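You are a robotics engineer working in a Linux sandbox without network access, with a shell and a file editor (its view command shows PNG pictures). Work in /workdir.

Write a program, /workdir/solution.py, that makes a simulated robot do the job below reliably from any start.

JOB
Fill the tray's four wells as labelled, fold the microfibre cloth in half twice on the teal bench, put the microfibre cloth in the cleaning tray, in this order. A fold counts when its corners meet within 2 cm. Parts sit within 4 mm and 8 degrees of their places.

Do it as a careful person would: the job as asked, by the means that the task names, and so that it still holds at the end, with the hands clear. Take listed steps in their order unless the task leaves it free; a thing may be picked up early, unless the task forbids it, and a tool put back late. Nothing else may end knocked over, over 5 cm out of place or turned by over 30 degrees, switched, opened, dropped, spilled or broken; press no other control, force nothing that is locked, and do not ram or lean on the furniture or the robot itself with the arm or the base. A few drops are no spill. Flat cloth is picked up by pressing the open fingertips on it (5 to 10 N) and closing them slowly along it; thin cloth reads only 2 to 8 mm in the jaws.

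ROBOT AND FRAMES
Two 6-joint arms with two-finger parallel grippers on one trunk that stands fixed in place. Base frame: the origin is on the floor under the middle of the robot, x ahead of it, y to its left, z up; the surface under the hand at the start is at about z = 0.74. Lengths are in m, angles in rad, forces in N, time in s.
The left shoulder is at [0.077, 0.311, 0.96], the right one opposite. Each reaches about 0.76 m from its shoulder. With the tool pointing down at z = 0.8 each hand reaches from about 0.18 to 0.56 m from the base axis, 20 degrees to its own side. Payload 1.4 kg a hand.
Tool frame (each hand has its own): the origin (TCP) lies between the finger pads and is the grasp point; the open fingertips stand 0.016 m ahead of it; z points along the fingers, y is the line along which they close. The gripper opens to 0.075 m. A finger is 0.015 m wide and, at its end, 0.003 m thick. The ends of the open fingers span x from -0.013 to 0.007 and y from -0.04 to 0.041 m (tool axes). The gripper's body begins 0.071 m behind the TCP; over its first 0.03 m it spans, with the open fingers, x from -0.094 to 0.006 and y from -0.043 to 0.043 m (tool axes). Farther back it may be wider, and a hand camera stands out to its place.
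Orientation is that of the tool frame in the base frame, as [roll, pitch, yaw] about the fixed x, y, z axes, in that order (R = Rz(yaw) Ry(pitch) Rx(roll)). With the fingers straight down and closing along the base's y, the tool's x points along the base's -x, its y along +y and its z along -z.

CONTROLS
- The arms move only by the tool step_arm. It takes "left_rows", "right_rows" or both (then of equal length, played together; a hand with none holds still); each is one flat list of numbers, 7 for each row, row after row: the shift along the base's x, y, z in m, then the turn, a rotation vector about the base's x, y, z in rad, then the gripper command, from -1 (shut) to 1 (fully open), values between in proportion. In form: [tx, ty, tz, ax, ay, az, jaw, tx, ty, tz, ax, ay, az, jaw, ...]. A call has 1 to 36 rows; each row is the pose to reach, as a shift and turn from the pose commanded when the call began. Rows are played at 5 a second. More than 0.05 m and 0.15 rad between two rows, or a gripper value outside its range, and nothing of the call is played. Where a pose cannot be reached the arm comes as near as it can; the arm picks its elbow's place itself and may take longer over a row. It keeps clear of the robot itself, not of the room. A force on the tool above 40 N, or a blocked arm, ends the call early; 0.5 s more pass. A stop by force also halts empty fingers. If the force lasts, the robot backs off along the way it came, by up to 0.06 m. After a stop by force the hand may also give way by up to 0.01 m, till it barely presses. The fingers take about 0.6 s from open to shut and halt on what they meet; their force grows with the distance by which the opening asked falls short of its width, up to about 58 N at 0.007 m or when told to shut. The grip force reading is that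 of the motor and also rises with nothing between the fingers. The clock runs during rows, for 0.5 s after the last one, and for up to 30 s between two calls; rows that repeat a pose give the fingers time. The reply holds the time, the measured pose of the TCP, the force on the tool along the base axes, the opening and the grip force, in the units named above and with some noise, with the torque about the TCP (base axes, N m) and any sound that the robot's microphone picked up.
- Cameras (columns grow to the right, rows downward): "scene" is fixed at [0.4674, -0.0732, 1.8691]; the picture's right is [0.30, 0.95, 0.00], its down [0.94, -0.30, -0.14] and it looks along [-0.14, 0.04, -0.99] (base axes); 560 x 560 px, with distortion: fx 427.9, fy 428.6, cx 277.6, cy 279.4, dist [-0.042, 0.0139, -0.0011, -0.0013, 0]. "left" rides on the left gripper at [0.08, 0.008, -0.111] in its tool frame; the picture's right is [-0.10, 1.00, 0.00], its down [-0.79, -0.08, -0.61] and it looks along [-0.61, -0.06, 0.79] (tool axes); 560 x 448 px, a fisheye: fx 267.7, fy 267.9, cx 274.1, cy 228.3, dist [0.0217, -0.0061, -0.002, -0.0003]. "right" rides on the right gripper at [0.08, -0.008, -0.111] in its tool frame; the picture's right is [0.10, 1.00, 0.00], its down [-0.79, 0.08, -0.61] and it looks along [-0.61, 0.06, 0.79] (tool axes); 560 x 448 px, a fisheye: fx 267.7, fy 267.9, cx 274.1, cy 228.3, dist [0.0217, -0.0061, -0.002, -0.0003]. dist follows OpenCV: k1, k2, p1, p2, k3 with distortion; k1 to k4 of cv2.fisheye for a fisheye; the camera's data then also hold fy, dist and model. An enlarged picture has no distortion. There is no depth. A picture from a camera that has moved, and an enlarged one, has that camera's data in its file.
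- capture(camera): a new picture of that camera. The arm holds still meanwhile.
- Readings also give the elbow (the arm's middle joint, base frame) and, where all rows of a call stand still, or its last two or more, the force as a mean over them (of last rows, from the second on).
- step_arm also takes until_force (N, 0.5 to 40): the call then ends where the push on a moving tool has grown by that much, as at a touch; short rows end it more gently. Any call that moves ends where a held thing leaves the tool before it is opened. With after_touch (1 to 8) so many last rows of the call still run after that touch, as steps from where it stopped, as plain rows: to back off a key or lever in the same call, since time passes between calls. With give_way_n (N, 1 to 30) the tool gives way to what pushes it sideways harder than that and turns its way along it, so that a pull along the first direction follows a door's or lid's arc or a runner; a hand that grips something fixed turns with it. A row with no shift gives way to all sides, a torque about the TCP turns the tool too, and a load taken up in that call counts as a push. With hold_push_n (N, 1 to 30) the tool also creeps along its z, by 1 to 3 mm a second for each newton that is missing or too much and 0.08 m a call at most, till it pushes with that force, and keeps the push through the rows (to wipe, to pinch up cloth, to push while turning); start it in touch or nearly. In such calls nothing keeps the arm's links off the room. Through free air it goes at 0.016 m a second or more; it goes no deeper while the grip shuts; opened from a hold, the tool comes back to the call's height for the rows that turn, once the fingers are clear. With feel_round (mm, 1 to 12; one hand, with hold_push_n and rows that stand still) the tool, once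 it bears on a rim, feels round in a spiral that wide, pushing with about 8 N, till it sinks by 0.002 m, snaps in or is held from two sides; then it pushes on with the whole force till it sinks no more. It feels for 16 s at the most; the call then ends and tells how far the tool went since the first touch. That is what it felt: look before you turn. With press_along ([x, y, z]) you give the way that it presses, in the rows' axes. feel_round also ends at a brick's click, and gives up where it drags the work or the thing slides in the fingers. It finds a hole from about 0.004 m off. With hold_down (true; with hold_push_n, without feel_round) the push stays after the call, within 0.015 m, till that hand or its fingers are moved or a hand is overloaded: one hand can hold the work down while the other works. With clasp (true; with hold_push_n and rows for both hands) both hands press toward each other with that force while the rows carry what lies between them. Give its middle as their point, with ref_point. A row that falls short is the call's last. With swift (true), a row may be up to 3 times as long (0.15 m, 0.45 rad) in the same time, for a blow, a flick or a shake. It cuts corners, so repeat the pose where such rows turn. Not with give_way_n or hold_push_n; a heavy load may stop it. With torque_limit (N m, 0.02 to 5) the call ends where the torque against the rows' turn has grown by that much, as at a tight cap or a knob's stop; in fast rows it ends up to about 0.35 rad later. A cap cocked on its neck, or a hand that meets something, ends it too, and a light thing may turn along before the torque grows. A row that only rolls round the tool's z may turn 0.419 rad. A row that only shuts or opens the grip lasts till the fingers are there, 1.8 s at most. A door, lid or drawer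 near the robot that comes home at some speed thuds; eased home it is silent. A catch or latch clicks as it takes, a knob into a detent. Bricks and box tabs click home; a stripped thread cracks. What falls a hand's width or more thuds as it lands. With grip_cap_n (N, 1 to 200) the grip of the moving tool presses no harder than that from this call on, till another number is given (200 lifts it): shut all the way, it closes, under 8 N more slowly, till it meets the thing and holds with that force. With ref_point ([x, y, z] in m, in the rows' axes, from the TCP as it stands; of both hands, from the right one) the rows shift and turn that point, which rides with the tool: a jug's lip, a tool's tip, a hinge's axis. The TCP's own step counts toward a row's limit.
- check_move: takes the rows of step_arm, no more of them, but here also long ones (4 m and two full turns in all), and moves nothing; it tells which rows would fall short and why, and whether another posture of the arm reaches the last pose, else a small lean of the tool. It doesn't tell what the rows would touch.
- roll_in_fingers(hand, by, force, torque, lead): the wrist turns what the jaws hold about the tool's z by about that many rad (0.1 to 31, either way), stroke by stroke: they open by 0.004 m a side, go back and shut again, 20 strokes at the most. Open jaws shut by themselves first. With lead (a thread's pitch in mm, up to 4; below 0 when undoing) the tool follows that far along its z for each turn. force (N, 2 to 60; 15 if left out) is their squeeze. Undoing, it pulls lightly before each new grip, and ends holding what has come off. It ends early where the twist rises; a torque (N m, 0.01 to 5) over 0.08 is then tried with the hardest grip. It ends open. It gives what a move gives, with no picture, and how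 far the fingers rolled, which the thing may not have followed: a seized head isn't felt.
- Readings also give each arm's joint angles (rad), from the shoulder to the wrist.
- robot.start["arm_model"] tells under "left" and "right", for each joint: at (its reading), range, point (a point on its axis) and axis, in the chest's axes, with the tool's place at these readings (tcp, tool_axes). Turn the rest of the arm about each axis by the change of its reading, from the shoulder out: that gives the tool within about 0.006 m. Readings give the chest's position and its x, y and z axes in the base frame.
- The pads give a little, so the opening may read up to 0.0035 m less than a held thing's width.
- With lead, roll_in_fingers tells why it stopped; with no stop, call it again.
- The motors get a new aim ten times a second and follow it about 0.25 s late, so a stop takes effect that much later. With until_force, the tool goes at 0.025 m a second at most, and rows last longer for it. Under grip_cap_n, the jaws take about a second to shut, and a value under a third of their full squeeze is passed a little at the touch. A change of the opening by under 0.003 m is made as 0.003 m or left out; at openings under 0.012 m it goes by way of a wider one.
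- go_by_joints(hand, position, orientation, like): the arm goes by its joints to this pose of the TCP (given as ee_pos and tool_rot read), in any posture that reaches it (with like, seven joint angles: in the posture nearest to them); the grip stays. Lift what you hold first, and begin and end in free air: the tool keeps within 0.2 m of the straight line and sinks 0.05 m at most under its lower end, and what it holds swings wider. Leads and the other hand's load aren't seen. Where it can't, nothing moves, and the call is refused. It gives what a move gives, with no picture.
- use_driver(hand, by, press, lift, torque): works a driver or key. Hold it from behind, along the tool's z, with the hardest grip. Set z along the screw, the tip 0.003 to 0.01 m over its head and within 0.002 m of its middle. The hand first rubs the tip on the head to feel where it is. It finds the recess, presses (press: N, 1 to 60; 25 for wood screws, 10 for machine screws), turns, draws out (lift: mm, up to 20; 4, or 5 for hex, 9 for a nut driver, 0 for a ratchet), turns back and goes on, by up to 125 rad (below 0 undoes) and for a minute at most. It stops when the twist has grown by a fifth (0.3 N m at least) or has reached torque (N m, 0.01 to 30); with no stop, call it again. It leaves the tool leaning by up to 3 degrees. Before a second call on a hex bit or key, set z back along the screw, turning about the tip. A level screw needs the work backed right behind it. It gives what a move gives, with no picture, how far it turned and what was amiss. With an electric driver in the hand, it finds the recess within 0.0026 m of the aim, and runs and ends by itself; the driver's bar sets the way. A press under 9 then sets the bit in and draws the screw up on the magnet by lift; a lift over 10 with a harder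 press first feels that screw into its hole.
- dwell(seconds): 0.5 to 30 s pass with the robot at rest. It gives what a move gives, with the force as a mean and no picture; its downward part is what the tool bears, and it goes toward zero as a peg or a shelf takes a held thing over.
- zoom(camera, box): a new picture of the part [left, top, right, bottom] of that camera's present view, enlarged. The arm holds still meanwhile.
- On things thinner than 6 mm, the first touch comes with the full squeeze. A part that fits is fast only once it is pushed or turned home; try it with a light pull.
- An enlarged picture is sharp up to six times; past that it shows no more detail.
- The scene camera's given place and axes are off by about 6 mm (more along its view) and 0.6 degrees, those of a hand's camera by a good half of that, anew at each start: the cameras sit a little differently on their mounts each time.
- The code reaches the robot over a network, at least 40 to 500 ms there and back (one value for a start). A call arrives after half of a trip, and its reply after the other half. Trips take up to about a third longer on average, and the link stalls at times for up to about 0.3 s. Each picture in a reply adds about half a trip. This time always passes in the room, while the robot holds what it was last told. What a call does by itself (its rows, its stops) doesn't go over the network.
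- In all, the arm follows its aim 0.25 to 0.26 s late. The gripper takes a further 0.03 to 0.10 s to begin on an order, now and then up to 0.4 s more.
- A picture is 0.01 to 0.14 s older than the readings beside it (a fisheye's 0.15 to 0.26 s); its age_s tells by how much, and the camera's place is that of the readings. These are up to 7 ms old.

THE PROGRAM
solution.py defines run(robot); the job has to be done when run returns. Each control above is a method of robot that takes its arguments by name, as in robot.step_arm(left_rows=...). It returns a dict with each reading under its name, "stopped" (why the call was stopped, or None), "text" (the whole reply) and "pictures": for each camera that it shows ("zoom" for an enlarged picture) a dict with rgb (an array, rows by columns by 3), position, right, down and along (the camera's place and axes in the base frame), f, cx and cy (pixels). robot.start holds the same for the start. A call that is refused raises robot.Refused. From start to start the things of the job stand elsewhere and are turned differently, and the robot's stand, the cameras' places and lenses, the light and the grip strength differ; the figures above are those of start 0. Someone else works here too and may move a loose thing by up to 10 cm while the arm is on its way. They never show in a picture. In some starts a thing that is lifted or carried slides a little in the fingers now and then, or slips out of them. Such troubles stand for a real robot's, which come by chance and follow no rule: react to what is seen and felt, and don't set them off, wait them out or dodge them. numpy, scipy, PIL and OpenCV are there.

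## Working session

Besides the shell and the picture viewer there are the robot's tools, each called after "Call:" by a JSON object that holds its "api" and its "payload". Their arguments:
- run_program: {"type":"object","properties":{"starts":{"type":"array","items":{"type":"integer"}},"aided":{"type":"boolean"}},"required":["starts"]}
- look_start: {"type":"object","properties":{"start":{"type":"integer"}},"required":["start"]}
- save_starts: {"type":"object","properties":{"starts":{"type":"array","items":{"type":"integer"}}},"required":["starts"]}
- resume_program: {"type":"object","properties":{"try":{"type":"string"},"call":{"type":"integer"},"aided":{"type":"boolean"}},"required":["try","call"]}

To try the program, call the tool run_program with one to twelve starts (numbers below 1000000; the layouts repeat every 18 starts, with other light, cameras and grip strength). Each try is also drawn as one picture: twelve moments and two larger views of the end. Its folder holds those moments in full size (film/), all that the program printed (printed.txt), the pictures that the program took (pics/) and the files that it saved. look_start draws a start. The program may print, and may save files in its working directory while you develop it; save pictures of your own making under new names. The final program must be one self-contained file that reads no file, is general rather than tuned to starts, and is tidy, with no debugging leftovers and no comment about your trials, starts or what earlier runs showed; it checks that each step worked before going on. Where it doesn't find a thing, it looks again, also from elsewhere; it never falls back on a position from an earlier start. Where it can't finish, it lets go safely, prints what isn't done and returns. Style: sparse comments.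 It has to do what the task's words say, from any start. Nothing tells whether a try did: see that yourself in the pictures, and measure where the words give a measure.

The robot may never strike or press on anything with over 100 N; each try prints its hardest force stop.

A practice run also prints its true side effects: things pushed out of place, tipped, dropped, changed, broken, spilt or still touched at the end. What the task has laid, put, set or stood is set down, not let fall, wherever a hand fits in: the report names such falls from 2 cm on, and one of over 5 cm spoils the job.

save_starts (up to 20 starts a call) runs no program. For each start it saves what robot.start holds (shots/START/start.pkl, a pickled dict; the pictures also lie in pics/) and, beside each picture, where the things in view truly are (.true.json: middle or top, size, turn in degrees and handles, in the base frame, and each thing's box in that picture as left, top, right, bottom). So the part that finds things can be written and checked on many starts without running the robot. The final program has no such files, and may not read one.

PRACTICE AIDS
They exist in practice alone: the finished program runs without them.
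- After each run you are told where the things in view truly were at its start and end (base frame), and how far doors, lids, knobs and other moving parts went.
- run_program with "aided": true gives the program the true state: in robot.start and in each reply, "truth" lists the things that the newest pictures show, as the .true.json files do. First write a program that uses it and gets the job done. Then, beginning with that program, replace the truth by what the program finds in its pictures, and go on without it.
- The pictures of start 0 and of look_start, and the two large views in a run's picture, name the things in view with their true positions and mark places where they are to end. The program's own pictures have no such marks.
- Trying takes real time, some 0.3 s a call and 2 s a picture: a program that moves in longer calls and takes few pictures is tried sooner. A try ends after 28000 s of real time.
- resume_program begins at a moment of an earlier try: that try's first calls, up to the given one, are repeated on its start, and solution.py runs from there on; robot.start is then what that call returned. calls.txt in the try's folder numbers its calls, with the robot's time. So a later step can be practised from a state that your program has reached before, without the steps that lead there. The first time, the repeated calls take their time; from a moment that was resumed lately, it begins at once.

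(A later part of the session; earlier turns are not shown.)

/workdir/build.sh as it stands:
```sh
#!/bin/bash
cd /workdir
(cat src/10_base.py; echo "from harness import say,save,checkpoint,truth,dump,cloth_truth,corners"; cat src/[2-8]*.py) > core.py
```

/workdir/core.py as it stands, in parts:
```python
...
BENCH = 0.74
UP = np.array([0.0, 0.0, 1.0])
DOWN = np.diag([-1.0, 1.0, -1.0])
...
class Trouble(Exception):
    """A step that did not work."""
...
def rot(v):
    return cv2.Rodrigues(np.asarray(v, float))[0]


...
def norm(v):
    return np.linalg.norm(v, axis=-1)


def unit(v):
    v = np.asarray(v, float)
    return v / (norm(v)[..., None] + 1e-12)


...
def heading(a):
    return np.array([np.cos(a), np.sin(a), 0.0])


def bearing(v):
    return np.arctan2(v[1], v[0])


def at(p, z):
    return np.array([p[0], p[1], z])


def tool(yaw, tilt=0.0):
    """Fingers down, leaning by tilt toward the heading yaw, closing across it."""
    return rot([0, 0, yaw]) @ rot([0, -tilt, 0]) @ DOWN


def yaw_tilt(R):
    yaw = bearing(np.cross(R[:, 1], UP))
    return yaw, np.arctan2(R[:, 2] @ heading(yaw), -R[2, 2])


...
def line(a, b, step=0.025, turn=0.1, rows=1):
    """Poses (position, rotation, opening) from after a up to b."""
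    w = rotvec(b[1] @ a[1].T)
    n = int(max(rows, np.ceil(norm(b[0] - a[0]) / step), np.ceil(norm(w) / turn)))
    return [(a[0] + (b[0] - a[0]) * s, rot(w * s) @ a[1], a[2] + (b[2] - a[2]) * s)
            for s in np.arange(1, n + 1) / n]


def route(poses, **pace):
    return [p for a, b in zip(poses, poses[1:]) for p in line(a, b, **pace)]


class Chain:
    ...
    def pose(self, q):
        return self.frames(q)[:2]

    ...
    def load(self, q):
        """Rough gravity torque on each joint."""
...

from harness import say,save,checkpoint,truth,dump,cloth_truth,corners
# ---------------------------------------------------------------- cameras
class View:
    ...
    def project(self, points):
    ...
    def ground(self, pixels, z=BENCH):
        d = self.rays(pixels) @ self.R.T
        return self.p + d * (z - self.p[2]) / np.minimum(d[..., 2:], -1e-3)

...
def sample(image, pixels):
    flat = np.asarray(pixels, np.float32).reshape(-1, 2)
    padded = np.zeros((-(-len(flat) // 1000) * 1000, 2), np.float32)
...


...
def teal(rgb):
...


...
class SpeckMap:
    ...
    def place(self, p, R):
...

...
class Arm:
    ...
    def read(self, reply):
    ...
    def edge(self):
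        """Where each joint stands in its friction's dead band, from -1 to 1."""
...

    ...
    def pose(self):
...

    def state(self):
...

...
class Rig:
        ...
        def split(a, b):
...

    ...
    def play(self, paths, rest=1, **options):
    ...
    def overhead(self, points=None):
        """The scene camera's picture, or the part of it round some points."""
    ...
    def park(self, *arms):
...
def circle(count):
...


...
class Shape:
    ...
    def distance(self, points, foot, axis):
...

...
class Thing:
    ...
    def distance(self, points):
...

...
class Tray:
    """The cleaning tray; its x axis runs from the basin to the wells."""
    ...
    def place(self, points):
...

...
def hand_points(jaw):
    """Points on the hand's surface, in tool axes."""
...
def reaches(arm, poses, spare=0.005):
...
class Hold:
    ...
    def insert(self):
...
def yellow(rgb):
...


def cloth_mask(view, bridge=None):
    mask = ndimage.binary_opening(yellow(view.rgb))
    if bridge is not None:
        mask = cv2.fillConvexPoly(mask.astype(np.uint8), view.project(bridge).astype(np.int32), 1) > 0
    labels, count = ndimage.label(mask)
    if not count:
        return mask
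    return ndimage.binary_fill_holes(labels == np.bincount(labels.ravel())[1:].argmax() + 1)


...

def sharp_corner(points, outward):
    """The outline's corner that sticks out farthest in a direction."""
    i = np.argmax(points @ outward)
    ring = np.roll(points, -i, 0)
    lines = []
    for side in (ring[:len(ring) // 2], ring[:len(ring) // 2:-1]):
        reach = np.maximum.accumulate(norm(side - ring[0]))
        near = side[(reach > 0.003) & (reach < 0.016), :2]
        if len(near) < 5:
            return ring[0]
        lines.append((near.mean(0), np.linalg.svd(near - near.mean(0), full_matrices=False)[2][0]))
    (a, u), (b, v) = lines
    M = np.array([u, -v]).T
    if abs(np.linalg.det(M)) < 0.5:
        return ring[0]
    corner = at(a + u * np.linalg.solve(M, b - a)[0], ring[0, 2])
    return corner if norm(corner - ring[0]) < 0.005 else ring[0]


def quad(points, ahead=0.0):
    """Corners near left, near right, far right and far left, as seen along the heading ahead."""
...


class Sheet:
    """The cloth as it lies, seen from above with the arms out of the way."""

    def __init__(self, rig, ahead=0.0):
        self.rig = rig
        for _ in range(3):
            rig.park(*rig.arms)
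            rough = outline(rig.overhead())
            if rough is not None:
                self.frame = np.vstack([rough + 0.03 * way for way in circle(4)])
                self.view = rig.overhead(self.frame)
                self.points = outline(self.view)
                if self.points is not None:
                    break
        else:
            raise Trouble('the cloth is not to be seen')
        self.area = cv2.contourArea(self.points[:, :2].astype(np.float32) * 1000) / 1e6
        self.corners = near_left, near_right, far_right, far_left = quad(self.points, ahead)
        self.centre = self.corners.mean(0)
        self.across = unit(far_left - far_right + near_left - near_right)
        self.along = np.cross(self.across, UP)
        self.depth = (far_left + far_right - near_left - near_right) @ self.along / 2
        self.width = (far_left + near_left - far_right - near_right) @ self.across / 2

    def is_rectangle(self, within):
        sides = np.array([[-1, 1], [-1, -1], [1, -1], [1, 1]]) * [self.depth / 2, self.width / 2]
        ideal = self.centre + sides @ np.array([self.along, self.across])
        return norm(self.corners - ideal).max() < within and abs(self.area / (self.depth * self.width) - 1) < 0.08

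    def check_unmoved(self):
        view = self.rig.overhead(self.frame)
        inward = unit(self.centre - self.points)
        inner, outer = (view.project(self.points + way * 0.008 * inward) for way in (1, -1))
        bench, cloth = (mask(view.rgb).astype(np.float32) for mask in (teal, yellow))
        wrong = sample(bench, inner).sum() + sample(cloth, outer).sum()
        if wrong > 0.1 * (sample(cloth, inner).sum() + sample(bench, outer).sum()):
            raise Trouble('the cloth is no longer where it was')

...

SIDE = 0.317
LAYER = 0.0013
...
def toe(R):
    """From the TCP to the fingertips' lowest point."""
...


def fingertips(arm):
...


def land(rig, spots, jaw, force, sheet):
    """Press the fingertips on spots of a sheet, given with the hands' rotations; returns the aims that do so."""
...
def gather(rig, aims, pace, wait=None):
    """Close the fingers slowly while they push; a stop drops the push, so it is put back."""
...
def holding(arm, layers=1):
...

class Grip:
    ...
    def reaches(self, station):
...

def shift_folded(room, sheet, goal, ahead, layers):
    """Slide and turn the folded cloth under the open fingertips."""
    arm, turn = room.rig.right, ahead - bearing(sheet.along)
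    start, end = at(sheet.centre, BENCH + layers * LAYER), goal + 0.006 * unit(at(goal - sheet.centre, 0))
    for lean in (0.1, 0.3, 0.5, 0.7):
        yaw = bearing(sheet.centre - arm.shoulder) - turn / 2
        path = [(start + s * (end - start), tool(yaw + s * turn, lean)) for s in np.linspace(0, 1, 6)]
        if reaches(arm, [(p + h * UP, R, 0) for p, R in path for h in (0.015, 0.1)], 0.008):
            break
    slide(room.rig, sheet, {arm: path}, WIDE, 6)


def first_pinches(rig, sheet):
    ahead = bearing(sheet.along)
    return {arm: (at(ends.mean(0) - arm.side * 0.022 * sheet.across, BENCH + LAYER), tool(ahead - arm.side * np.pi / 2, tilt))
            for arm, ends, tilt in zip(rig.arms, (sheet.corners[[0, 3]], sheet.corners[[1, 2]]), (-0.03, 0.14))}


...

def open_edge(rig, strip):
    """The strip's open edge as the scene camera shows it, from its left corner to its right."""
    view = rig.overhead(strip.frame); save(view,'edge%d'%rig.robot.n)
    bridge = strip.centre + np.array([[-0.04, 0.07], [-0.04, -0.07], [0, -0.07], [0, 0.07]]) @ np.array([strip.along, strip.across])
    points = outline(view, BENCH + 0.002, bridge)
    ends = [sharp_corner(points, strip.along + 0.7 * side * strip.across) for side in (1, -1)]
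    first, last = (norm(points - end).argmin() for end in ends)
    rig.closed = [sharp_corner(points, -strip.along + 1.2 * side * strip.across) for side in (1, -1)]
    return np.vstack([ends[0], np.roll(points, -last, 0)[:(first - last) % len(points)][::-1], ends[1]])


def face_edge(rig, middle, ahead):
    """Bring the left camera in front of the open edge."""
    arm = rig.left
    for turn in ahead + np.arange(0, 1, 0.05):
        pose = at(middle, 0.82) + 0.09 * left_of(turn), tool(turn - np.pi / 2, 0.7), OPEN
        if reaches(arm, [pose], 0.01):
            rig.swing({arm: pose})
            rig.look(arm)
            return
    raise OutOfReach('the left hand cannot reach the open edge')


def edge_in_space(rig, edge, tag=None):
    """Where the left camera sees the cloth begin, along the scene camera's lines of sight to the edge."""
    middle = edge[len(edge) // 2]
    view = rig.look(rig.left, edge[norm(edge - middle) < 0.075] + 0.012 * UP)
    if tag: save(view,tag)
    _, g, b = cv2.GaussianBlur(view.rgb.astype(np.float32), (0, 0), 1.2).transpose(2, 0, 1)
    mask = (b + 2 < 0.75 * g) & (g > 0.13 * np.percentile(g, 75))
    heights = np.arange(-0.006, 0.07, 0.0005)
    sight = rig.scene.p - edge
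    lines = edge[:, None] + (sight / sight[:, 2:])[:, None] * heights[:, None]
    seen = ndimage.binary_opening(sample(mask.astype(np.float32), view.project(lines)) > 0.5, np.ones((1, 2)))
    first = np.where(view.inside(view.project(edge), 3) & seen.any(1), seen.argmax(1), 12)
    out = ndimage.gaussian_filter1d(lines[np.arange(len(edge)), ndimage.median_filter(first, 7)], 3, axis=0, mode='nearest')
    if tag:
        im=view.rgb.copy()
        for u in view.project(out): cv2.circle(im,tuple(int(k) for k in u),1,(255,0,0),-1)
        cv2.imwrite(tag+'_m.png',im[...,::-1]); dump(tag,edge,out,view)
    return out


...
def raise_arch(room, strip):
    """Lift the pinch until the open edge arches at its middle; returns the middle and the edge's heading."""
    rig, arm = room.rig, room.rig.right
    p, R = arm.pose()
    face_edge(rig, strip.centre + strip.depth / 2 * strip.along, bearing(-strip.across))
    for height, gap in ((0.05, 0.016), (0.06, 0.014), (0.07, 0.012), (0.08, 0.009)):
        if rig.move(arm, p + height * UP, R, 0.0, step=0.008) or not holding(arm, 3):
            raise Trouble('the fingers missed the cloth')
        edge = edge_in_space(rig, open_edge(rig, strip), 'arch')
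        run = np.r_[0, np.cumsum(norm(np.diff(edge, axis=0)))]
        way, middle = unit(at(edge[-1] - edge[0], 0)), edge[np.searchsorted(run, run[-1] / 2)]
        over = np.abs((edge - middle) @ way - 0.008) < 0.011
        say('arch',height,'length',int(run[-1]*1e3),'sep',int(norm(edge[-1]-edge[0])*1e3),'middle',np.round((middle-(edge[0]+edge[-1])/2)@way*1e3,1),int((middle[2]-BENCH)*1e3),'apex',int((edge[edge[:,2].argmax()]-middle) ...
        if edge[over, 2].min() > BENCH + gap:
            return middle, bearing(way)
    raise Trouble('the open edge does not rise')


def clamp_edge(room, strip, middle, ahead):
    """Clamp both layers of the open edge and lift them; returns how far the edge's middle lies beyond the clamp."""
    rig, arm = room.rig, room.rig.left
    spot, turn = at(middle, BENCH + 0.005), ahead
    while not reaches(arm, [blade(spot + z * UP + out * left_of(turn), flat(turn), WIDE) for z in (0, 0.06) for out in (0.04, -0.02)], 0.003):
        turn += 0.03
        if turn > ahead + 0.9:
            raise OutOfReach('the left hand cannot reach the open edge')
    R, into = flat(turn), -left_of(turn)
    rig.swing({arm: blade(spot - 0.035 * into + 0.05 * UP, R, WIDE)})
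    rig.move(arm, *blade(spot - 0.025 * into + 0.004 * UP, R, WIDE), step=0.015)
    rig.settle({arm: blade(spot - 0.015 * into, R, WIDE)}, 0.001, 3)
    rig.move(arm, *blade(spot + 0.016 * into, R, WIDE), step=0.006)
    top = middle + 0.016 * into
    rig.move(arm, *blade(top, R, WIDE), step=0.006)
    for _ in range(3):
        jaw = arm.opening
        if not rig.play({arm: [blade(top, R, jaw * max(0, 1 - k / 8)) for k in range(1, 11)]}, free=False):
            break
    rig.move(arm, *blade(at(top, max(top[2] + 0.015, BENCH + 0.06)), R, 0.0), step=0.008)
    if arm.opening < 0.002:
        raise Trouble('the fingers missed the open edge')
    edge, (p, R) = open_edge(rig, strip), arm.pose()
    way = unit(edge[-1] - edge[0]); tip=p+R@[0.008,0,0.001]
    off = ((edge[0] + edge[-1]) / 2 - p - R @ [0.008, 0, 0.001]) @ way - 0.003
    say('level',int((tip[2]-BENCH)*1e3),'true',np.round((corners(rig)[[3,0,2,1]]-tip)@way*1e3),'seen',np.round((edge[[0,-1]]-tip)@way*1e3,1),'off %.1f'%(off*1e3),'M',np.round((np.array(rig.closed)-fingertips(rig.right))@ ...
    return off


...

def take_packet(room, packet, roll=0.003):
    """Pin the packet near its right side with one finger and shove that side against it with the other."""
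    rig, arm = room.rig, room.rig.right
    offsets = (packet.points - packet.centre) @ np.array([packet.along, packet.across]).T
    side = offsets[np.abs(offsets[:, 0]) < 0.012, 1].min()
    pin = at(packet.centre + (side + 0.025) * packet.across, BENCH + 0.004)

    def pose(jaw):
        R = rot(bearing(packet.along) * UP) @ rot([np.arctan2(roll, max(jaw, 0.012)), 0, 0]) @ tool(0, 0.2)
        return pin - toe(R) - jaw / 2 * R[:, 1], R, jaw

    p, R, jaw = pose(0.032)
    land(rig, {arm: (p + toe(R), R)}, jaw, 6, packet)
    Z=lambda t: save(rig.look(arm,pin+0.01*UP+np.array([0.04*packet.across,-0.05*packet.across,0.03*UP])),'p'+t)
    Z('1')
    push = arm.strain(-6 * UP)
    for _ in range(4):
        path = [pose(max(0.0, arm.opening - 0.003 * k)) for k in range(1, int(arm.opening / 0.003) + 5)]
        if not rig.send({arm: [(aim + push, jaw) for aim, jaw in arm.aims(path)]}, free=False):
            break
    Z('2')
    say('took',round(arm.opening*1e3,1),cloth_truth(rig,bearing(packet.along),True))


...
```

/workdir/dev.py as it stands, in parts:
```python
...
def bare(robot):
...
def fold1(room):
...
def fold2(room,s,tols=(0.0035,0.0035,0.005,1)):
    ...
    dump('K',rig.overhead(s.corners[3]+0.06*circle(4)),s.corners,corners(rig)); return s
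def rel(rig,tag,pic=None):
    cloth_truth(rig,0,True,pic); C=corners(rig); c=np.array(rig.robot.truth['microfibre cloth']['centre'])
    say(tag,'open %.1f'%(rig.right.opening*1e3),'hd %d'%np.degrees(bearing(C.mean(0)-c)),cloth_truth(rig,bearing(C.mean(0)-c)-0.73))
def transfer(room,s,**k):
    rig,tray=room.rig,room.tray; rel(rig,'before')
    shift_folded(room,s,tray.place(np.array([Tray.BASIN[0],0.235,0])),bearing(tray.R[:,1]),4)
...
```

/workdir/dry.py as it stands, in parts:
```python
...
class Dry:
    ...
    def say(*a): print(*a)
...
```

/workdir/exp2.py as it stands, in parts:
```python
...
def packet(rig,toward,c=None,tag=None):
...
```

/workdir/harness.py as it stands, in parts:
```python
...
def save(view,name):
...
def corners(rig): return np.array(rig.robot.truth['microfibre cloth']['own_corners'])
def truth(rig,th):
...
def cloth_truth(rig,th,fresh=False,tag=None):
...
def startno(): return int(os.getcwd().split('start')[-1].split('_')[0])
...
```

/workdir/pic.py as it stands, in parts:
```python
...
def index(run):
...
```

```bash
cd /workdir; cat src/50_room.py; grep -n "def \|^class " src/55_wells.py src/45_things.py; sed -n '/^def reaches/,/^class Hold/p;/^def fill_wells/,$p' src/55_wells.py
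```

```text
# ---------------------------------------------------------------- the room

def hand_points(jaw):
    """Points on the hand's surface, in tool axes."""
    z = np.linspace(0.017, -0.06, 9)
    front = np.interp(z, [-0.06, -0.035, 0.017], [-0.094, -0.05, -0.004])
    thick = np.interp(z, [-0.06, -0.01, 0.017], [0.025, 0.0065, 0.0035])
    fingers = [np.c_[0.008 + (front - 0.008) * share, side * (jaw / 2 + face * thick), z]
               for side in (-1, 1) for face in (0, 1) for share in np.linspace(0, 1, 5)]
    body = [[x, y, -0.068] for x in np.linspace(-0.095, 0.007, 7) for y in np.linspace(-0.045, 0.045, 6)]
    wrist = [[-0.044, 0, z] + r * circle(10) for z, r in ((-0.1, 0.03), (-0.13, 0.03), (-0.16, 0.03), (-0.2, 0.045))]
    camera = [[0.087 + x, y, -0.121 + z] for x in (-0.013, 0.013) for y in (-0.02, 0, 0.02) for z in (-0.013, 0.013)]
    return np.vstack([*fingers, body, *wrist, camera, np.linspace([-0.016, 0, -0.13], [0.075, 0, -0.12], 6)])


def platform_distance(points):
    return np.maximum(points[..., 0] - 0.165, np.maximum(np.abs(points[..., 1]) - 0.44, points[..., 2] - 0.885))


class Room:
    """What is known of the bench and of what is on it."""

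    def __init__(self, rig):
        self.rig, self.things, self.tray = rig, the_things(), None
        view = rig.scene
        labels = ndimage.label(ndimage.binary_opening(teal(view.rgb), iterations=2))[0]
        sizes = np.bincount(labels.ravel())
        pixels = np.argwhere((labels > 0) & (sizes[labels] > 0.2 * sizes[1:].max()))[::3, ::-1]
        self.sides = ConvexHull(view.ground(pixels)[:, :2]).equations

    def margin(self, points):
        """How far points lie inside the bench's edges."""
        return -(points[..., :2] @ self.sides[:, :2].T + self.sides[:, 2]).max(-1)

    def floor(self, points):
        z = np.where(self.tray.distance(points * [1, 1, 0] + BENCH * UP) < 0, BENCH + Tray.FLOOR, BENCH)
        return np.where((self.margin(points) > -0.005) & (points[:, 1] > self.tray.p[1] - 0.21), z, np.nan)

    def placed(self, but=None):
        return [thing for thing in self.things if thing.foot is not None and thing is not but]

    def clearance(self, points, but=None):
        gaps = [thing.distance(points).min() for thing in self.placed(but)]
        return min(*gaps, self.tray.distance(points).min(), platform_distance(points).min())

    def hand_clearance(self, poses, but=None):
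        points = np.vstack([p + hand_points(jaw) @ R.T for p, R, jaw in poses])
        return self.clearance(points, but) if points[:, 2].min() > BENCH - 0.002 else -1.0

    def set_tray(self, tray):
        self.tray = tray
        for thing in self.things:
            if thing.stowed:
                thing.foot = tray.place(Tray.WELLS[thing.well]) - Tray.DEPTH * UP

    def find_tray(self):
        for _ in range(3):
            self.rig.park(*self.rig.arms)
            for tray in [self.tray] * (self.tray is not None) + tray_guesses(self.rig.overhead())[:4]:
                if self.margin(tray.p) > 0 and tray.fit(self.rig.overhead(tray.bounds(0.01)), self.placed(), 0.012):
                    return self.set_tray(tray)
        raise Trouble('the tray is not to be seen')

    def find(self, things):
        """Look for things from above: where they were, then all over the bench."""
        for thing in things:
            if thing.foot is not None and self.tray.distance(thing.foot) < 0.01 and self.in_well(thing):
                thing.stowed, thing.axis = True, UP
                self.set_tray(self.tray)
        things = [thing for thing in things if not thing.stowed]
        known = [thing.bounds(0.03) for thing in things if thing.foot is not None]
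        square = 0.2 * np.array([[1, 1, 0], [1, -1, 0], [-1, 1, 0], [-1, -1, 0]])
        areas = [[x, y, BENCH] + square for y in (0.33, 0, -0.33) for x in (0.36, 0.66)]
        if known:
            areas.insert(0, np.vstack(known))
        best = {thing: (0.0, None, UP) for thing in things}
        for area in areas:
            missing = [thing for thing in things if best[thing][0] < 0.75]
            if missing:
                view = self.rig.overhead(area)
            for thing in missing:
                best[thing] = max([best[thing], *thing.guesses(view, self.floor)], key=lambda guess: guess[0])
        for thing in things:
            _, thing.foot, thing.axis = best[thing]

    def in_well(self, thing):
        """Whether the scene camera shows a thing in its well."""
        there = copy.copy(thing)
        there.foot, there.axis = self.tray.place(Tray.WELLS[thing.well]) - Tray.DEPTH * UP, UP
        seat, spans = there.foot, shifts(0.004, X, Y)
        there.fit(self.rig.overhead(there.bounds(0.02)), spans, spans, sunk=True, least=(0, 0))
        share, likeness = there.quality
        return norm(there.foot - seat) < 0.0045 and (likeness > 0.65 or share > 0.6 and likeness > 0.25)

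    def free_spots(self, thing):
        """Flat, free places that both hands reach, the best first."""
        grid = np.array([[x, y, BENCH] for x in np.arange(0.3, 0.53, 0.015) for y in np.arange(-0.14, 0.2, 0.015)])
        view = self.rig.overhead(grid)
        patches = view.project(grid[:, None] + np.vstack([r * circle(12) for r in (0.008, 0.018, 0.028, 0.036)]))
        shade = sample(cv2.GaussianBlur(np.log(view.rgb[..., 1].astype(np.float32) + 8), (0, 0), 3), patches)
        bare, cloth = (sample(mask.astype(np.float32), patches).mean(1) for mask in (teal(view.rgb), yellow(view.rgb)))
        far = np.max([norm((grid - arm.shoulder)[:, :2]) for arm in self.rig.arms], axis=0)
        costs = 3 * np.ptp(shade, axis=1) * (cloth > 0.5) + 0.1 * (cloth > 0.5) + 4 * np.maximum(far - 0.47, 0) + 0.3 * far
        fit = [i for i in np.argsort(costs) if (max(bare[i], cloth[i]) > 0.95 or norm(thing.middle() - grid[i]) < 0.06)
               and self.margin(grid[i]) > 0.045 and self.clearance(grid[i:i + 1] + 0.01 * UP, thing) > 0.075]
        spots = []
        for i in fit:
            if all(norm(grid[i] - spot) > 0.04 for spot in spots):
                spots.append(grid[i] + LAYER * cloth[i] * UP)
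        return spots[:4]
src/55_wells.py:6:def align(a, b):
src/55_wells.py:12:def backed(pose, height=0.895, least=0.03):
src/55_wells.py:19:def reaches(arm, poses, spare=0.005):
src/55_wells.py:28:def withdraw(rig, arm):
src/55_wells.py:37:def awkwardness(arm, pose):
src/55_wells.py:42:class Hold:
src/55_wells.py:45:    def __init__(self, room, arm, thing, pose):
src/55_wells.py:49:    def take_seat(self, p, R):
src/55_wells.py:52:    def pose_for(self, foot, R):
src/55_wells.py:55:    def upright(self, R):
src/55_wells.py:58:    def depth(self):
src/55_wells.py:62:    def near(self, foot, R):
src/55_wells.py:68:    def clearance(self, poses):
src/55_wells.py:75:    def endings(self, R, foot, standing, into, spare):
src/55_wells.py:92:    def way(self, start, foot, standing=True, into=False, spare=0.0):
src/55_wells.py:113:    def holds(self):
src/55_wells.py:116:    def check(self, stop=None):
src/55_wells.py:122:    def follow(self):
src/55_wells.py:126:    def inspect(self, also=np.zeros((0, 3)), slid=0.006, sunk=False):
src/55_wells.py:145:    def carry(self, path):
src/55_wells.py:149:    def release(self):
src/55_wells.py:157:    def set_down(self, foot, standing, look=True):
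src/55_wells.py:170:    def put_back(self, spot):
src/55_wells.py:185:    def sight_well(self, span):
src/55_wells.py:194:    def leaning(self):
src/55_wells.py:200:    def hover(self, mouth, within):
src/55_wells.py:207:    def press(self, foot, R, force):
src/55_wells.py:216:    def slip_in(self, mouth):
src/55_wells.py:233:    def sink(self, mouth):
src/55_wells.py:245:    def insert(self):
src/55_wells.py:269:def grasps(room, arm, thing):
src/55_wells.py:292:def plan_move(room, arm, thing, foot, standing=True, into=False, limit=np.inf):
src/55_wells.py:308:def pick_up(room, arm, thing, pose):
src/55_wells.py:312:    def aim_again(span):
src/55_wells.py:321:    def go(goal, step):
src/55_wells.py:338:def bring(room, arm, thing, pose, foot, standing=True, into=False):
src/55_wells.py:364:def advance(room, thing):
src/55_wells.py:381:def fill_wells(room):
src/45_things.py:6:class Thing:
src/45_things.py:9:    def __init__(self, name, well, hold, girth, squeeze, *profile):
src/45_things.py:15:    def middle(self):
src/45_things.py:18:    def bounds(self, margin=0.0):
src/45_things.py:22:    def distance(self, points):
src/45_things.py:25:    def fit(self, view, spans, priors, pivot=None, sunk=False, squash=np.eye(3), least=(0.35, 0.4)):
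src/45_things.py:42:    def fit_at_rest(self, view, span=0.008):
src/45_things.py:48:    def guesses(self, view, floor):
src/45_things.py:71:def the_things():
src/45_things.py:83:class Tray:
src/45_things.py:93:    def __init__(self, centre, yaw):
src/45_things.py:96:    def place(self, points):
src/45_things.py:99:    def bounds(self, margin=0.0):
src/45_things.py:103:    def distance(self, points):
src/45_things.py:107:    def fit(self, view, things, span, depth=0.0):
src/45_things.py:130:def tray_guesses(view):
def reaches(arm, poses, spare=0.005):
    q = None
    for p, R, _ in poses:
        q = arm.joints(p + spare * unit(p - arm.shoulder), R, q)
        if q is None:
            return False
    return True


def withdraw(rig, arm):
    """Back a hand away along its fingers."""
    pose = arm.state()
    try:
        rig.play({arm: line(pose, backed(pose), 0.015)}, rest=0)
    except OutOfReach:
        rig.rise(arm)


def awkwardness(arm, pose):
    yaw, tilt = yaw_tilt(pose[1])
    return 0.3 * abs(wrap(yaw - bearing(pose[0] - arm.shoulder))) + abs(tilt - 0.2)


class Hold:
def fill_wells(room):
    rig = room.rig
    for _ in range(30):
        waiting = [thing for thing in room.things if not thing.stowed and thing.setbacks < 6]
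        if not waiting:
            break
        rig.park(*rig.arms)
        room.find(waiting)
        thing = min(waiting, key=lambda thing: thing.setbacks // 2)
        say('==',thing.name,None if thing.foot is None else np.round(thing.middle()*1e3).astype(int),np.round(thing.axis,2),truth(rig,thing),'t',rig.robot.t); checkpoint(room,rig,'s%d'%_)
        try:
            if thing.foot is None:
                raise Trouble(f'the {thing.name} is not to be seen')
            if not thing.stowed:
                advance(room, thing)
        except Trouble as trouble:
            print(f'Trying again: {trouble}.'); say('TROUBLE',trouble)
            thing.setbacks += 1
            room.find_tray()
    missing = [thing.name for thing in room.things if not thing.stowed]
    if missing:
        raise Trouble('not in its well: ' + ', '.join(missing))
```

```bash
cd /workdir; for s in 342 344 352; do ls runs/155_start$s/ | grep -E "edge|arch" | tr '\n' ' '; echo; grep -E "^arch|^level" runs/155_start$s/dev.txt | cut -c1-130 | head -5; done; python mont.py tmp/m.png 3 0.75 $(for s in 342 344 352; do ls runs/155_start$s/edge*.png | sort -V | head -1; done)
```

```text
arch.png arch_m.png dump_1_arch.pkl dump_2_arch.pkl dump_3_arch.pkl dump_4_arch.pkl edge88.png edge91.png edge94.png edge97.png 
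arch 0.05 length 560 sep 296 middle -34.2 -4 apex 29 11 clear -4 max 297 pairs  4  2 
arch 0.06 length 420 sep 284 middle -40.0 -4 apex -102 2 clear -4 max 285 pairs  4  2 
arch 0.07 length 234 sep 204 middle 5.7 -4 apex -108 2 clear -4 max 275 pairs  4  2 
arch 0.08 length 232 sep 196 middle 2.1 -4 apex -38 10 clear -4 max 259 pairs  4  2 
arch.png arch_m.png dump_1_arch.pkl dump_2_arch.pkl dump_3_arch.pkl dump_4_arch.pkl edge100.png edge80.png edge83.png edge86.png edge89.png 
arch 0.05 length 320 sep 285 middle -1.8 26 apex 0 26 clear 9 max 286 pairs  4  2 
arch 0.06 length 680 sep 270 middle -54.5 -4 apex 52 38 clear -4 max 271 pairs  4  1 
arch 0.07 length 678 sep 255 middle -24.8 9 apex 21 49 clear -3 max 255 pairs  4  1 
arch 0.08 length 358 sep 240 middle -4.3 31 apex 6 32 clear 28 max 240 pairs  3  1 
level 71 true [-60. -51. 101.  96.] seen [-60.1 102.5] off 18.2 M [-69.3  49.9] hands -12.2 open 2.5
arch.png arch_m.png dump_1_arch.pkl dump_2_arch.pkl dump_3_arch.pkl dump_4_arch.pkl edge81.png edge84.png edge87.png edge90.png 
arch 0.05 length 319 sep 296 middle -0.4 20 apex -2 20 clear 4 max 298 pairs  4  5 
arch 0.06 length 649 sep 287 middle -53.7 -4 apex 42 26 clear -4 max 289 pairs  4  5 
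arch 0.07 length 597 sep 273 middle -36.6 0 apex 24 37 clear -3 max 275 pairs  4  6 
arch 0.08 length 590 sep 264 middle -36.3 4 apex 31 40 clear -3 max 266 pairs  4  6 
```

View /workdir/tmp/m.png

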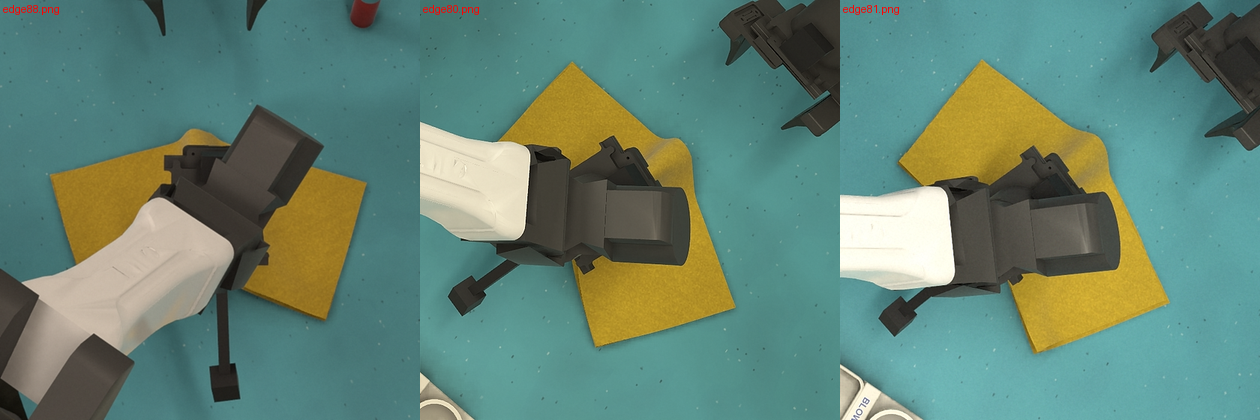

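```bash
cd /workdir; cp -r src src_bak156; python - <<'EOF'
import re
p='src/60_sheet.py'; s=open(p).read()
a=s.index('def cloth_mask'); b=s.index('def sharp_corner')
s=s[:a]+'''def outlines(view, z=BENCH + 0.001):
    """The outlines of the cloth's visible parts on the bench, counter-clockwise, the largest first."""
    labels, count = ndimage.label(ndimage.binary_opening(yellow(view.rgb)))
    sizes, rings = np.bincount(labels.ravel())[1:], []
    for label in np.argsort(-sizes):
        if sizes[label] < max(200, 0.1 * sizes.max()):
            break
        mask = ndimage.binary_fill_holes(labels == label + 1).astype(np.float32)
        fine = cv2.resize(cv2.GaussianBlur(mask, (0, 0), 0.6), None, fx=2, fy=2) > 0.4
        contour = max(cv2.findContours(fine.astype(np.uint8), cv2.RETR_EXTERNAL, cv2.CHAIN_APPROX_NONE)[0], key=len)
        ring = view.ground(contour[:, 0] / 2 - 0.25, z)
        rings.append(ring if cv2.contourArea(ring[:, :2].astype(np.float32), True) > 0 else ring[::-1])
    return rings


'''+s[b:]
a=s.index('class Sheet'); b=s.index('    def is_rectangle')
s=s[:a]+'''class Sheet:
    """The cloth as it lies, seen from above with the arms out of the way."""

    def __init__(self, rig, ahead=0.0):
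        self.rig = rig
        for _ in range(3):
            rig.park(*rig.arms)
            rings = outlines(rig.overhead())
            if rings:
                self.frame = np.vstack([rings[0] + 0.03 * way for way in circle(4)])
                self.view = rig.overhead(self.frame)
                rings = outlines(self.view)
                if rings:
                    break
        else:
            raise Trouble('the cloth is not to be seen')
        self.points = rings[0]
        self.area = cv2.contourArea(self.points[:, :2].astype(np.float32) * 1000) / 1e6
        self.face(ahead)

    def face(self, ahead):
        self.corners = near_left, near_right, far_right, far_left = quad(self.points, ahead)
        self.centre = self.corners.mean(0)
        self.across = unit(far_left - far_right + near_left - near_right)
        self.along = np.cross(self.across, UP)
        self.depth = (far_left + far_right - near_left - near_right) @ self.along / 2
        self.width = (far_left + near_left - far_right - near_right) @ self.across / 2
        return self

'''+s[b:]
open(p,'w').write(s)

p='src/70_fold.py'; s=open(p).read()
a=s.index('def open_edge'); b=s.index('def face_edge')
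s=s[:a]+'''def open_edge(rig, strip):
    """The strip's open edge as the scene camera shows it, from its left corner to its right, bridged where hidden."""
    view = rig.overhead(strip.frame); save(view,'edge%d'%rig.robot.n)
    rings = outlines(view, BENCH + 0.002)
    if not rings:
        raise Trouble('the cloth is not to be seen')
    left, right = (sharp_corner(max(rings, key=lambda ring: (ring @ way).max()), way)
                   for way in (strip.along + 0.7 * strip.across, strip.along - 0.7 * strip.across))
    points, way = np.vstack(rings), unit(right - left)
    beside_bench = sample(ndimage.binary_dilation(teal(view.rgb), iterations=3).astype(np.float32), view.project(points)) > 0.5
    run, out = (points - left) @ way, (points - left) @ np.cross(UP, way)
    length = norm(right - left)
    seen = beside_bench & (out > -0.004) & (run > 0.004) & (run < length - 0.004)
    runs = np.linspace(0, length, 300)
    outs = np.full(len(runs), -1.0)
    np.maximum.at(outs, np.searchsorted(runs, run[seen]), out[seen])
    outs[[0, -1]] = 0
    outs = np.interp(runs, runs[outs > -1], outs[outs > -1])
    return left + runs[:, None] * way + outs[:, None] * np.cross(UP, way)


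'''+s[b:]
s=s.replace("first, 7)], 3, axis=0","first, 5)], 2, axis=0")
s=s.replace("""        if edge[over, 2].min() > BENCH + gap:
            return middle, bearing(way)
""","""        if edge[over, 2].min() > BENCH + gap:
            if VARIANT['clamp']==0: return edge[np.searchsorted(run, run[-1] / 2 + 0.012)] - 0.012 * way, bearing(way)
            return at(middle, max(edge[over, 2].min() - 0.011, BENCH + 0.005)), bearing(way)
""")
s=s.replace("""'M',np.round((np.array(rig.closed)-fingertips(rig.right))@way*1e3,1),""","")
s=s.replace("SIDE = 0.317","VARIANT={}\nSIDE = 0.317")
a=s.index('def shift_folded'); b=s.index('def first_pinches'); s=s[:a]+s[b:]
a=s.index('def take_packet')
s=s[:a]+'''def tow_path(room, start, ahead):
    """The right hand's way into the basin, turning as the packet trails behind it."""
    stations = [start, start + 0.022 * UP - 0.012 * heading(ahead)]
    stations += [room.tray.place(Tray.BASIN + [0, y, z]) for y, z in
                 ((0.135, 0.038), (0.06, 0.036), (-0.03, 0.022), (-0.078, 0.005))]
    tail, path = at(start, 0) + 0.11 * heading(ahead), []
    for p, _, _ in route([(station, DOWN, 0) for station in stations], step=0.008):
        way, out = unit(tail - at(p, 0)), unit(at(p - room.rig.right.shoulder, 0))
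        tail = at(p, 0) + 0.11 * way
        R = rot(0.15 * np.cross(out, UP)) @ tool(min(bearing(way), bearing(out) + 1.9))
        path.append((p - toe(R), R, 0.0))
    return path


def tow_into_tray(room, packet):
    """Pinch the packet at its last fold and draw it over the rim into the basin."""
    rig, arm, ahead = room.rig, room.rig.right, bearing(packet.along)
    along, across = np.array([packet.along, packet.across]) @ (packet.points - packet.centre).T
    jaw,inset=VARIANT['tow']
    spot = at(packet.centre + (along[np.abs(across) < 0.04].min() + inset) * packet.along, BENCH + 0.003)
    gather(rig, land(rig, {arm: (spot, tool(ahead, 0.15))}, jaw, 9, packet), 0.008)
    rel(rig,'took','t0')
    path = tow_path(room, fingertips(arm), ahead)
    if not holding(arm, 3):
        raise Trouble('the fingers missed the cloth')
    stop = rig.play({arm: path[:-18]}); rel(rig,'rim','t1'); stop = rig.play({arm: path[-18:]}); rel(rig,'in %s'%stop,'t2')
    p, R = arm.pose()
    rig.play({arm: line(arm.state(), (p, R, 0.03), rows=4)}, rest=2)
    rig.play({arm: line((p, R, 0.03), (p + 0.08 * UP, R, 0.03), 0.01)})
'''
open(p,'w').write(s)
s=open('harness.py').read()
s+='''def rel(rig,tag,pic=None):
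    from core import bearing
    cloth_truth(rig,0,True,pic); C=corners(rig); c=np.array(rig.robot.truth['microfibre cloth']['centre'])
    say(tag,'open %.1f'%(rig.right.opening*1e3),'hd %d'%np.degrees(bearing(C.mean(0)-c)),cloth_truth(rig,bearing(C.mean(0)-c)-0.73))
'''
open('harness.py','w').write(s)
s=open('build.sh').read().replace('cloth_truth,corners','cloth_truth,corners,rel'); open('build.sh','w').write(s)
s=open('dev.py').read(); s=s[:s.index('def rel(')]+'''def transfer(room,s):
    rig=room.rig; tow_into_tray(room,s)
    s=Sheet(room.rig); save(s.view,'t3'); rel(rig,'TRAY'); q=(s.points-room.tray.place(Tray.BASIN))@room.tray.R; say('extent',np.round(q.min(0)[:2]*1e3),np.round(q.max(0)[:2]*1e3))
'''
open('dev.py','w').write(s)
EOF
grep -n "outline(\|cloth_mask\|BASIN =" src/*.py; ./build.sh; cat dry.py | head -30
cat > solution.py <<'EOF'
import sys; sys.path.insert(0,'/workdir')
from dev import *
@guarded
def run(robot):
    n=startno(); VARIANT.update(clamp=n%2,tow=[(0.06,0.022),(0.04,0.014),(0.06,0.01)][n%3]); say('VAR',VARIANT)
    room=bare(robot); s=fold1(room); transfer(room,fold2(room,s,(1,)))
EOF
python - <<'EOF'
import sys,pickle,glob; sys.path.insert(0,'/workdir')
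from core import *
import core, cv2
core.save=lambda *a:None
ims=[]
for st in (342,344,352):
    room,strip=pickle.load(open(f'runs/155_start{st}/cp_f1.pkl','rb')); rig=room.rig
    f=sorted(glob.glob(f'runs/155_start{st}/edge*.png'),key=lambda x:int(x.split('edge')[1][:-4]))[1]
    v=strip.view; v.rgb=cv2.imread(f)[...,::-1].copy()
    class R: n=0
    rig.robot=R; rig.overhead=lambda fr: v
    e=open_edge(rig,strip); im=v.rgb.copy()
    for u in v.project(e): cv2.circle(im,tuple(int(k) for k in u),1,(255,0,0),-1)
    ims.append(cv2.resize(im,(400,400))); print(norm(np.diff(e,axis=0)).sum())
cv2.imwrite('tmp/m.png',np.hstack(ims)[...,::-1])
EOF
```

```text
src/45_things.py:89:    BASIN = np.array([-0.037, 0.0, FLOOR])
import sys,os,pickle,glob,json,numpy as np,importlib
sys.path.insert(0,'/workdir')
import core
from core import *
from PIL import Image
def load_pic(f):
    j=json.load(open(f[:-4]+'.json')); j['rgb']=np.array(Image.open(f).convert('RGB')); return j
class Dry:
    class Refused(Exception): pass
    def __init__(s,rig,run,call):
        s.rig=rig; s.start={}; s.t=0; s.q={a.name:a.q.copy() for a in rig.arms}; s.c={a.name:a.aim.copy() for a in rig.arms}; s.j={a.name:a.jaw for a in rig.arms}
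        s.pic=None; s.run=run
    def reply(s):
        r=dict(t=s.t,text='t: 0',stopped=None,pictures={},truth=s.truth)
        for a in s.rig.arms:
            p,R=a.chain.pose(s.q[a.name]); n=a.name
            r[n+'_ee_pos']=p; r[n+'_tool_rot']=Rotation.from_matrix(R).as_euler('xyz'); r[n+'_joint angles']=np.insert(s.q[n],2,0)
            r[n+'_opening']=max(s.j[n],0.004); r[n+'_grasp_force']=0; r[n+'_ft_force']=[0,0,0]
        return r
    def step_arm(s,**k):
        for a in s.rig.arms:
            rows=k.get(a.name+'_rows')
            if rows is None: continue
            p0,R0=a.chain.pose(s.c[a.name])
            for row in np.reshape(rows,(-1,7)):
                q,miss=a.chain.solve(p0+row[:3],rot(row[3:6])@R0,s.c[a.name]); s.c[a.name]=q; s.j[a.name]=(row[6]+1)/2*OPEN
                s.q[a.name]=np.clip(s.q[a.name],q-a.droop-FRICTION,q-a.droop+FRICTION)
                P,Q=a.model(s.q[a.name],a.terms())[:2]
                if (P+toe(Q))[2]<BENCH: s.q[a.name]=a.joints(P+UP*(BENCH-(P+toe(Q))[2]),Q,s.q[a.name]) if a.joints(P+UP*(BENCH-(P+toe(Q))[2]),Q,s.q[a.name]) is not None else s.q[a.name]
        s.t+=len(rows if rows is not None else k.get('left_rows'))/35+0.5
0.29770337410984704
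0.30990065808892103
0.31941868861144396
```

View /workdir/tmp/m.png

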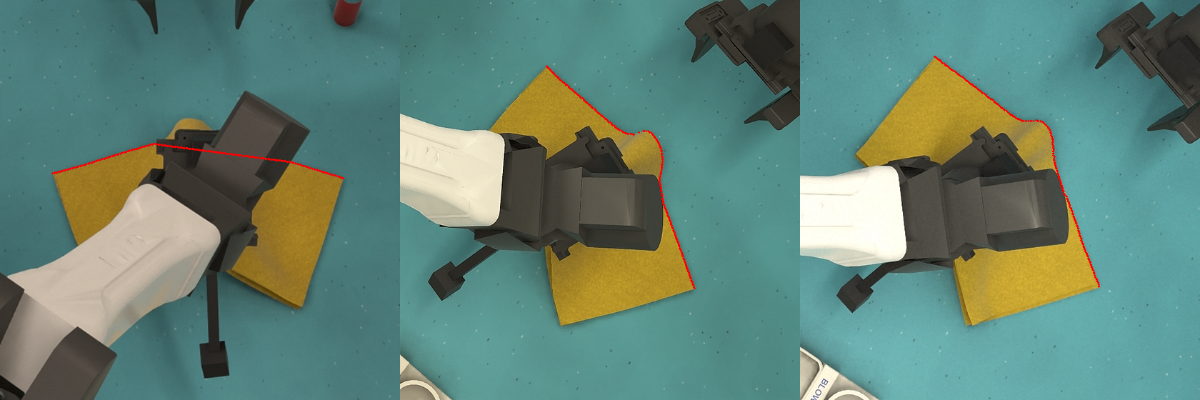

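```bash
cd /workdir; sed -i 's/if sizes\[label\] < max(200, 0.1 \* sizes.max()):/if sizes[label] < 150:/' src/60_sheet.py; ./build.sh; timeout 250 python dry.py 150_start332 zoom 17 2>&1 | tail -15 | cut -c1-200
```

```text
VAR {'clamp': 0, 'tow': (0.06, 0.01)}
Traceback (most recent call last):
  File "/workdir/harness.py", line 52, in run
    try: f(robot)
         ~^^^^^^^
  File "/workdir/solution.py", line 6, in run
    room=bare(robot); s=fold1(room); transfer(room,fold2(room,s,(1,)))
  File "/workdir/dev.py", line 14, in bare
    rig=Rig(Spy(robot)); rig.calibrate(); room=Room(rig); room.find_tray(); plough(rig)
            ~~~^^^^^^^
  File "/workdir/harness.py", line 6, in __init__
    def __init__(s,r): s.r=r; s.start=r.start; s.Refused=r.Refused; s.n=0; s.truth={}; s.t=0; s.keep(r.start)
                                      ^^^^^^^
AttributeError: 'NoneType' object has no attribute 'start'
```

```bash
cd /workdir; python - <<'EOF'
import sys,pickle,glob; sys.path.insert(0,'/workdir')
from core import *
for f in sorted(glob.glob('runs/155_start*/cp_f2.pkl'))+sorted(glob.glob('runs/150_start*/cp_f2.pkl')):
    room,p=pickle.load(open(f,'rb')); arm=room.rig.right
    path=tow_path(room,at(p.centre-0.06*p.along,0.743),bearing(p.along))
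    print(f[5:17],np.round(room.tray.p[:2],2),len(path),reaches(arm,path,0.003),np.round(np.degrees([bearing(p.along),yaw_tilt(path[-1][1])[0]])),round(min(t.distance(np.vstack([q+hand_points(0)@R.T for q,R,_ in path])).min() for t in room.things),3))
EOF
```

```text
155_start340 [ 0.45 -0.27] 58 True [-1. 88.] 0.099
155_start343 [ 0.45 -0.27] 63 True [-4. 91.] 0.1
155_start348 [ 0.5  -0.31] 74 True [-17.  93.] 0.1
155_start350 [ 0.35 -0.22] 52 True [ 8. 85.] 0.097
155_start354 [ 0.5  -0.32] 68 True [10. 93.] 0.1
150_start307 [ 0.45 -0.27] 60 True [ 9. 90.] 0.1
150_start318 [ 0.5  -0.32] 68 True [12. 93.] 0.1
150_start320 [ 0.45 -0.37] 69 True [13. 87.] 0.097
150_start332 [ 0.35 -0.22] 52 True [ 6. 85.] 0.097
150_start334 [ 0.35 -0.27] 57 True [10. 86.] 0.097
```

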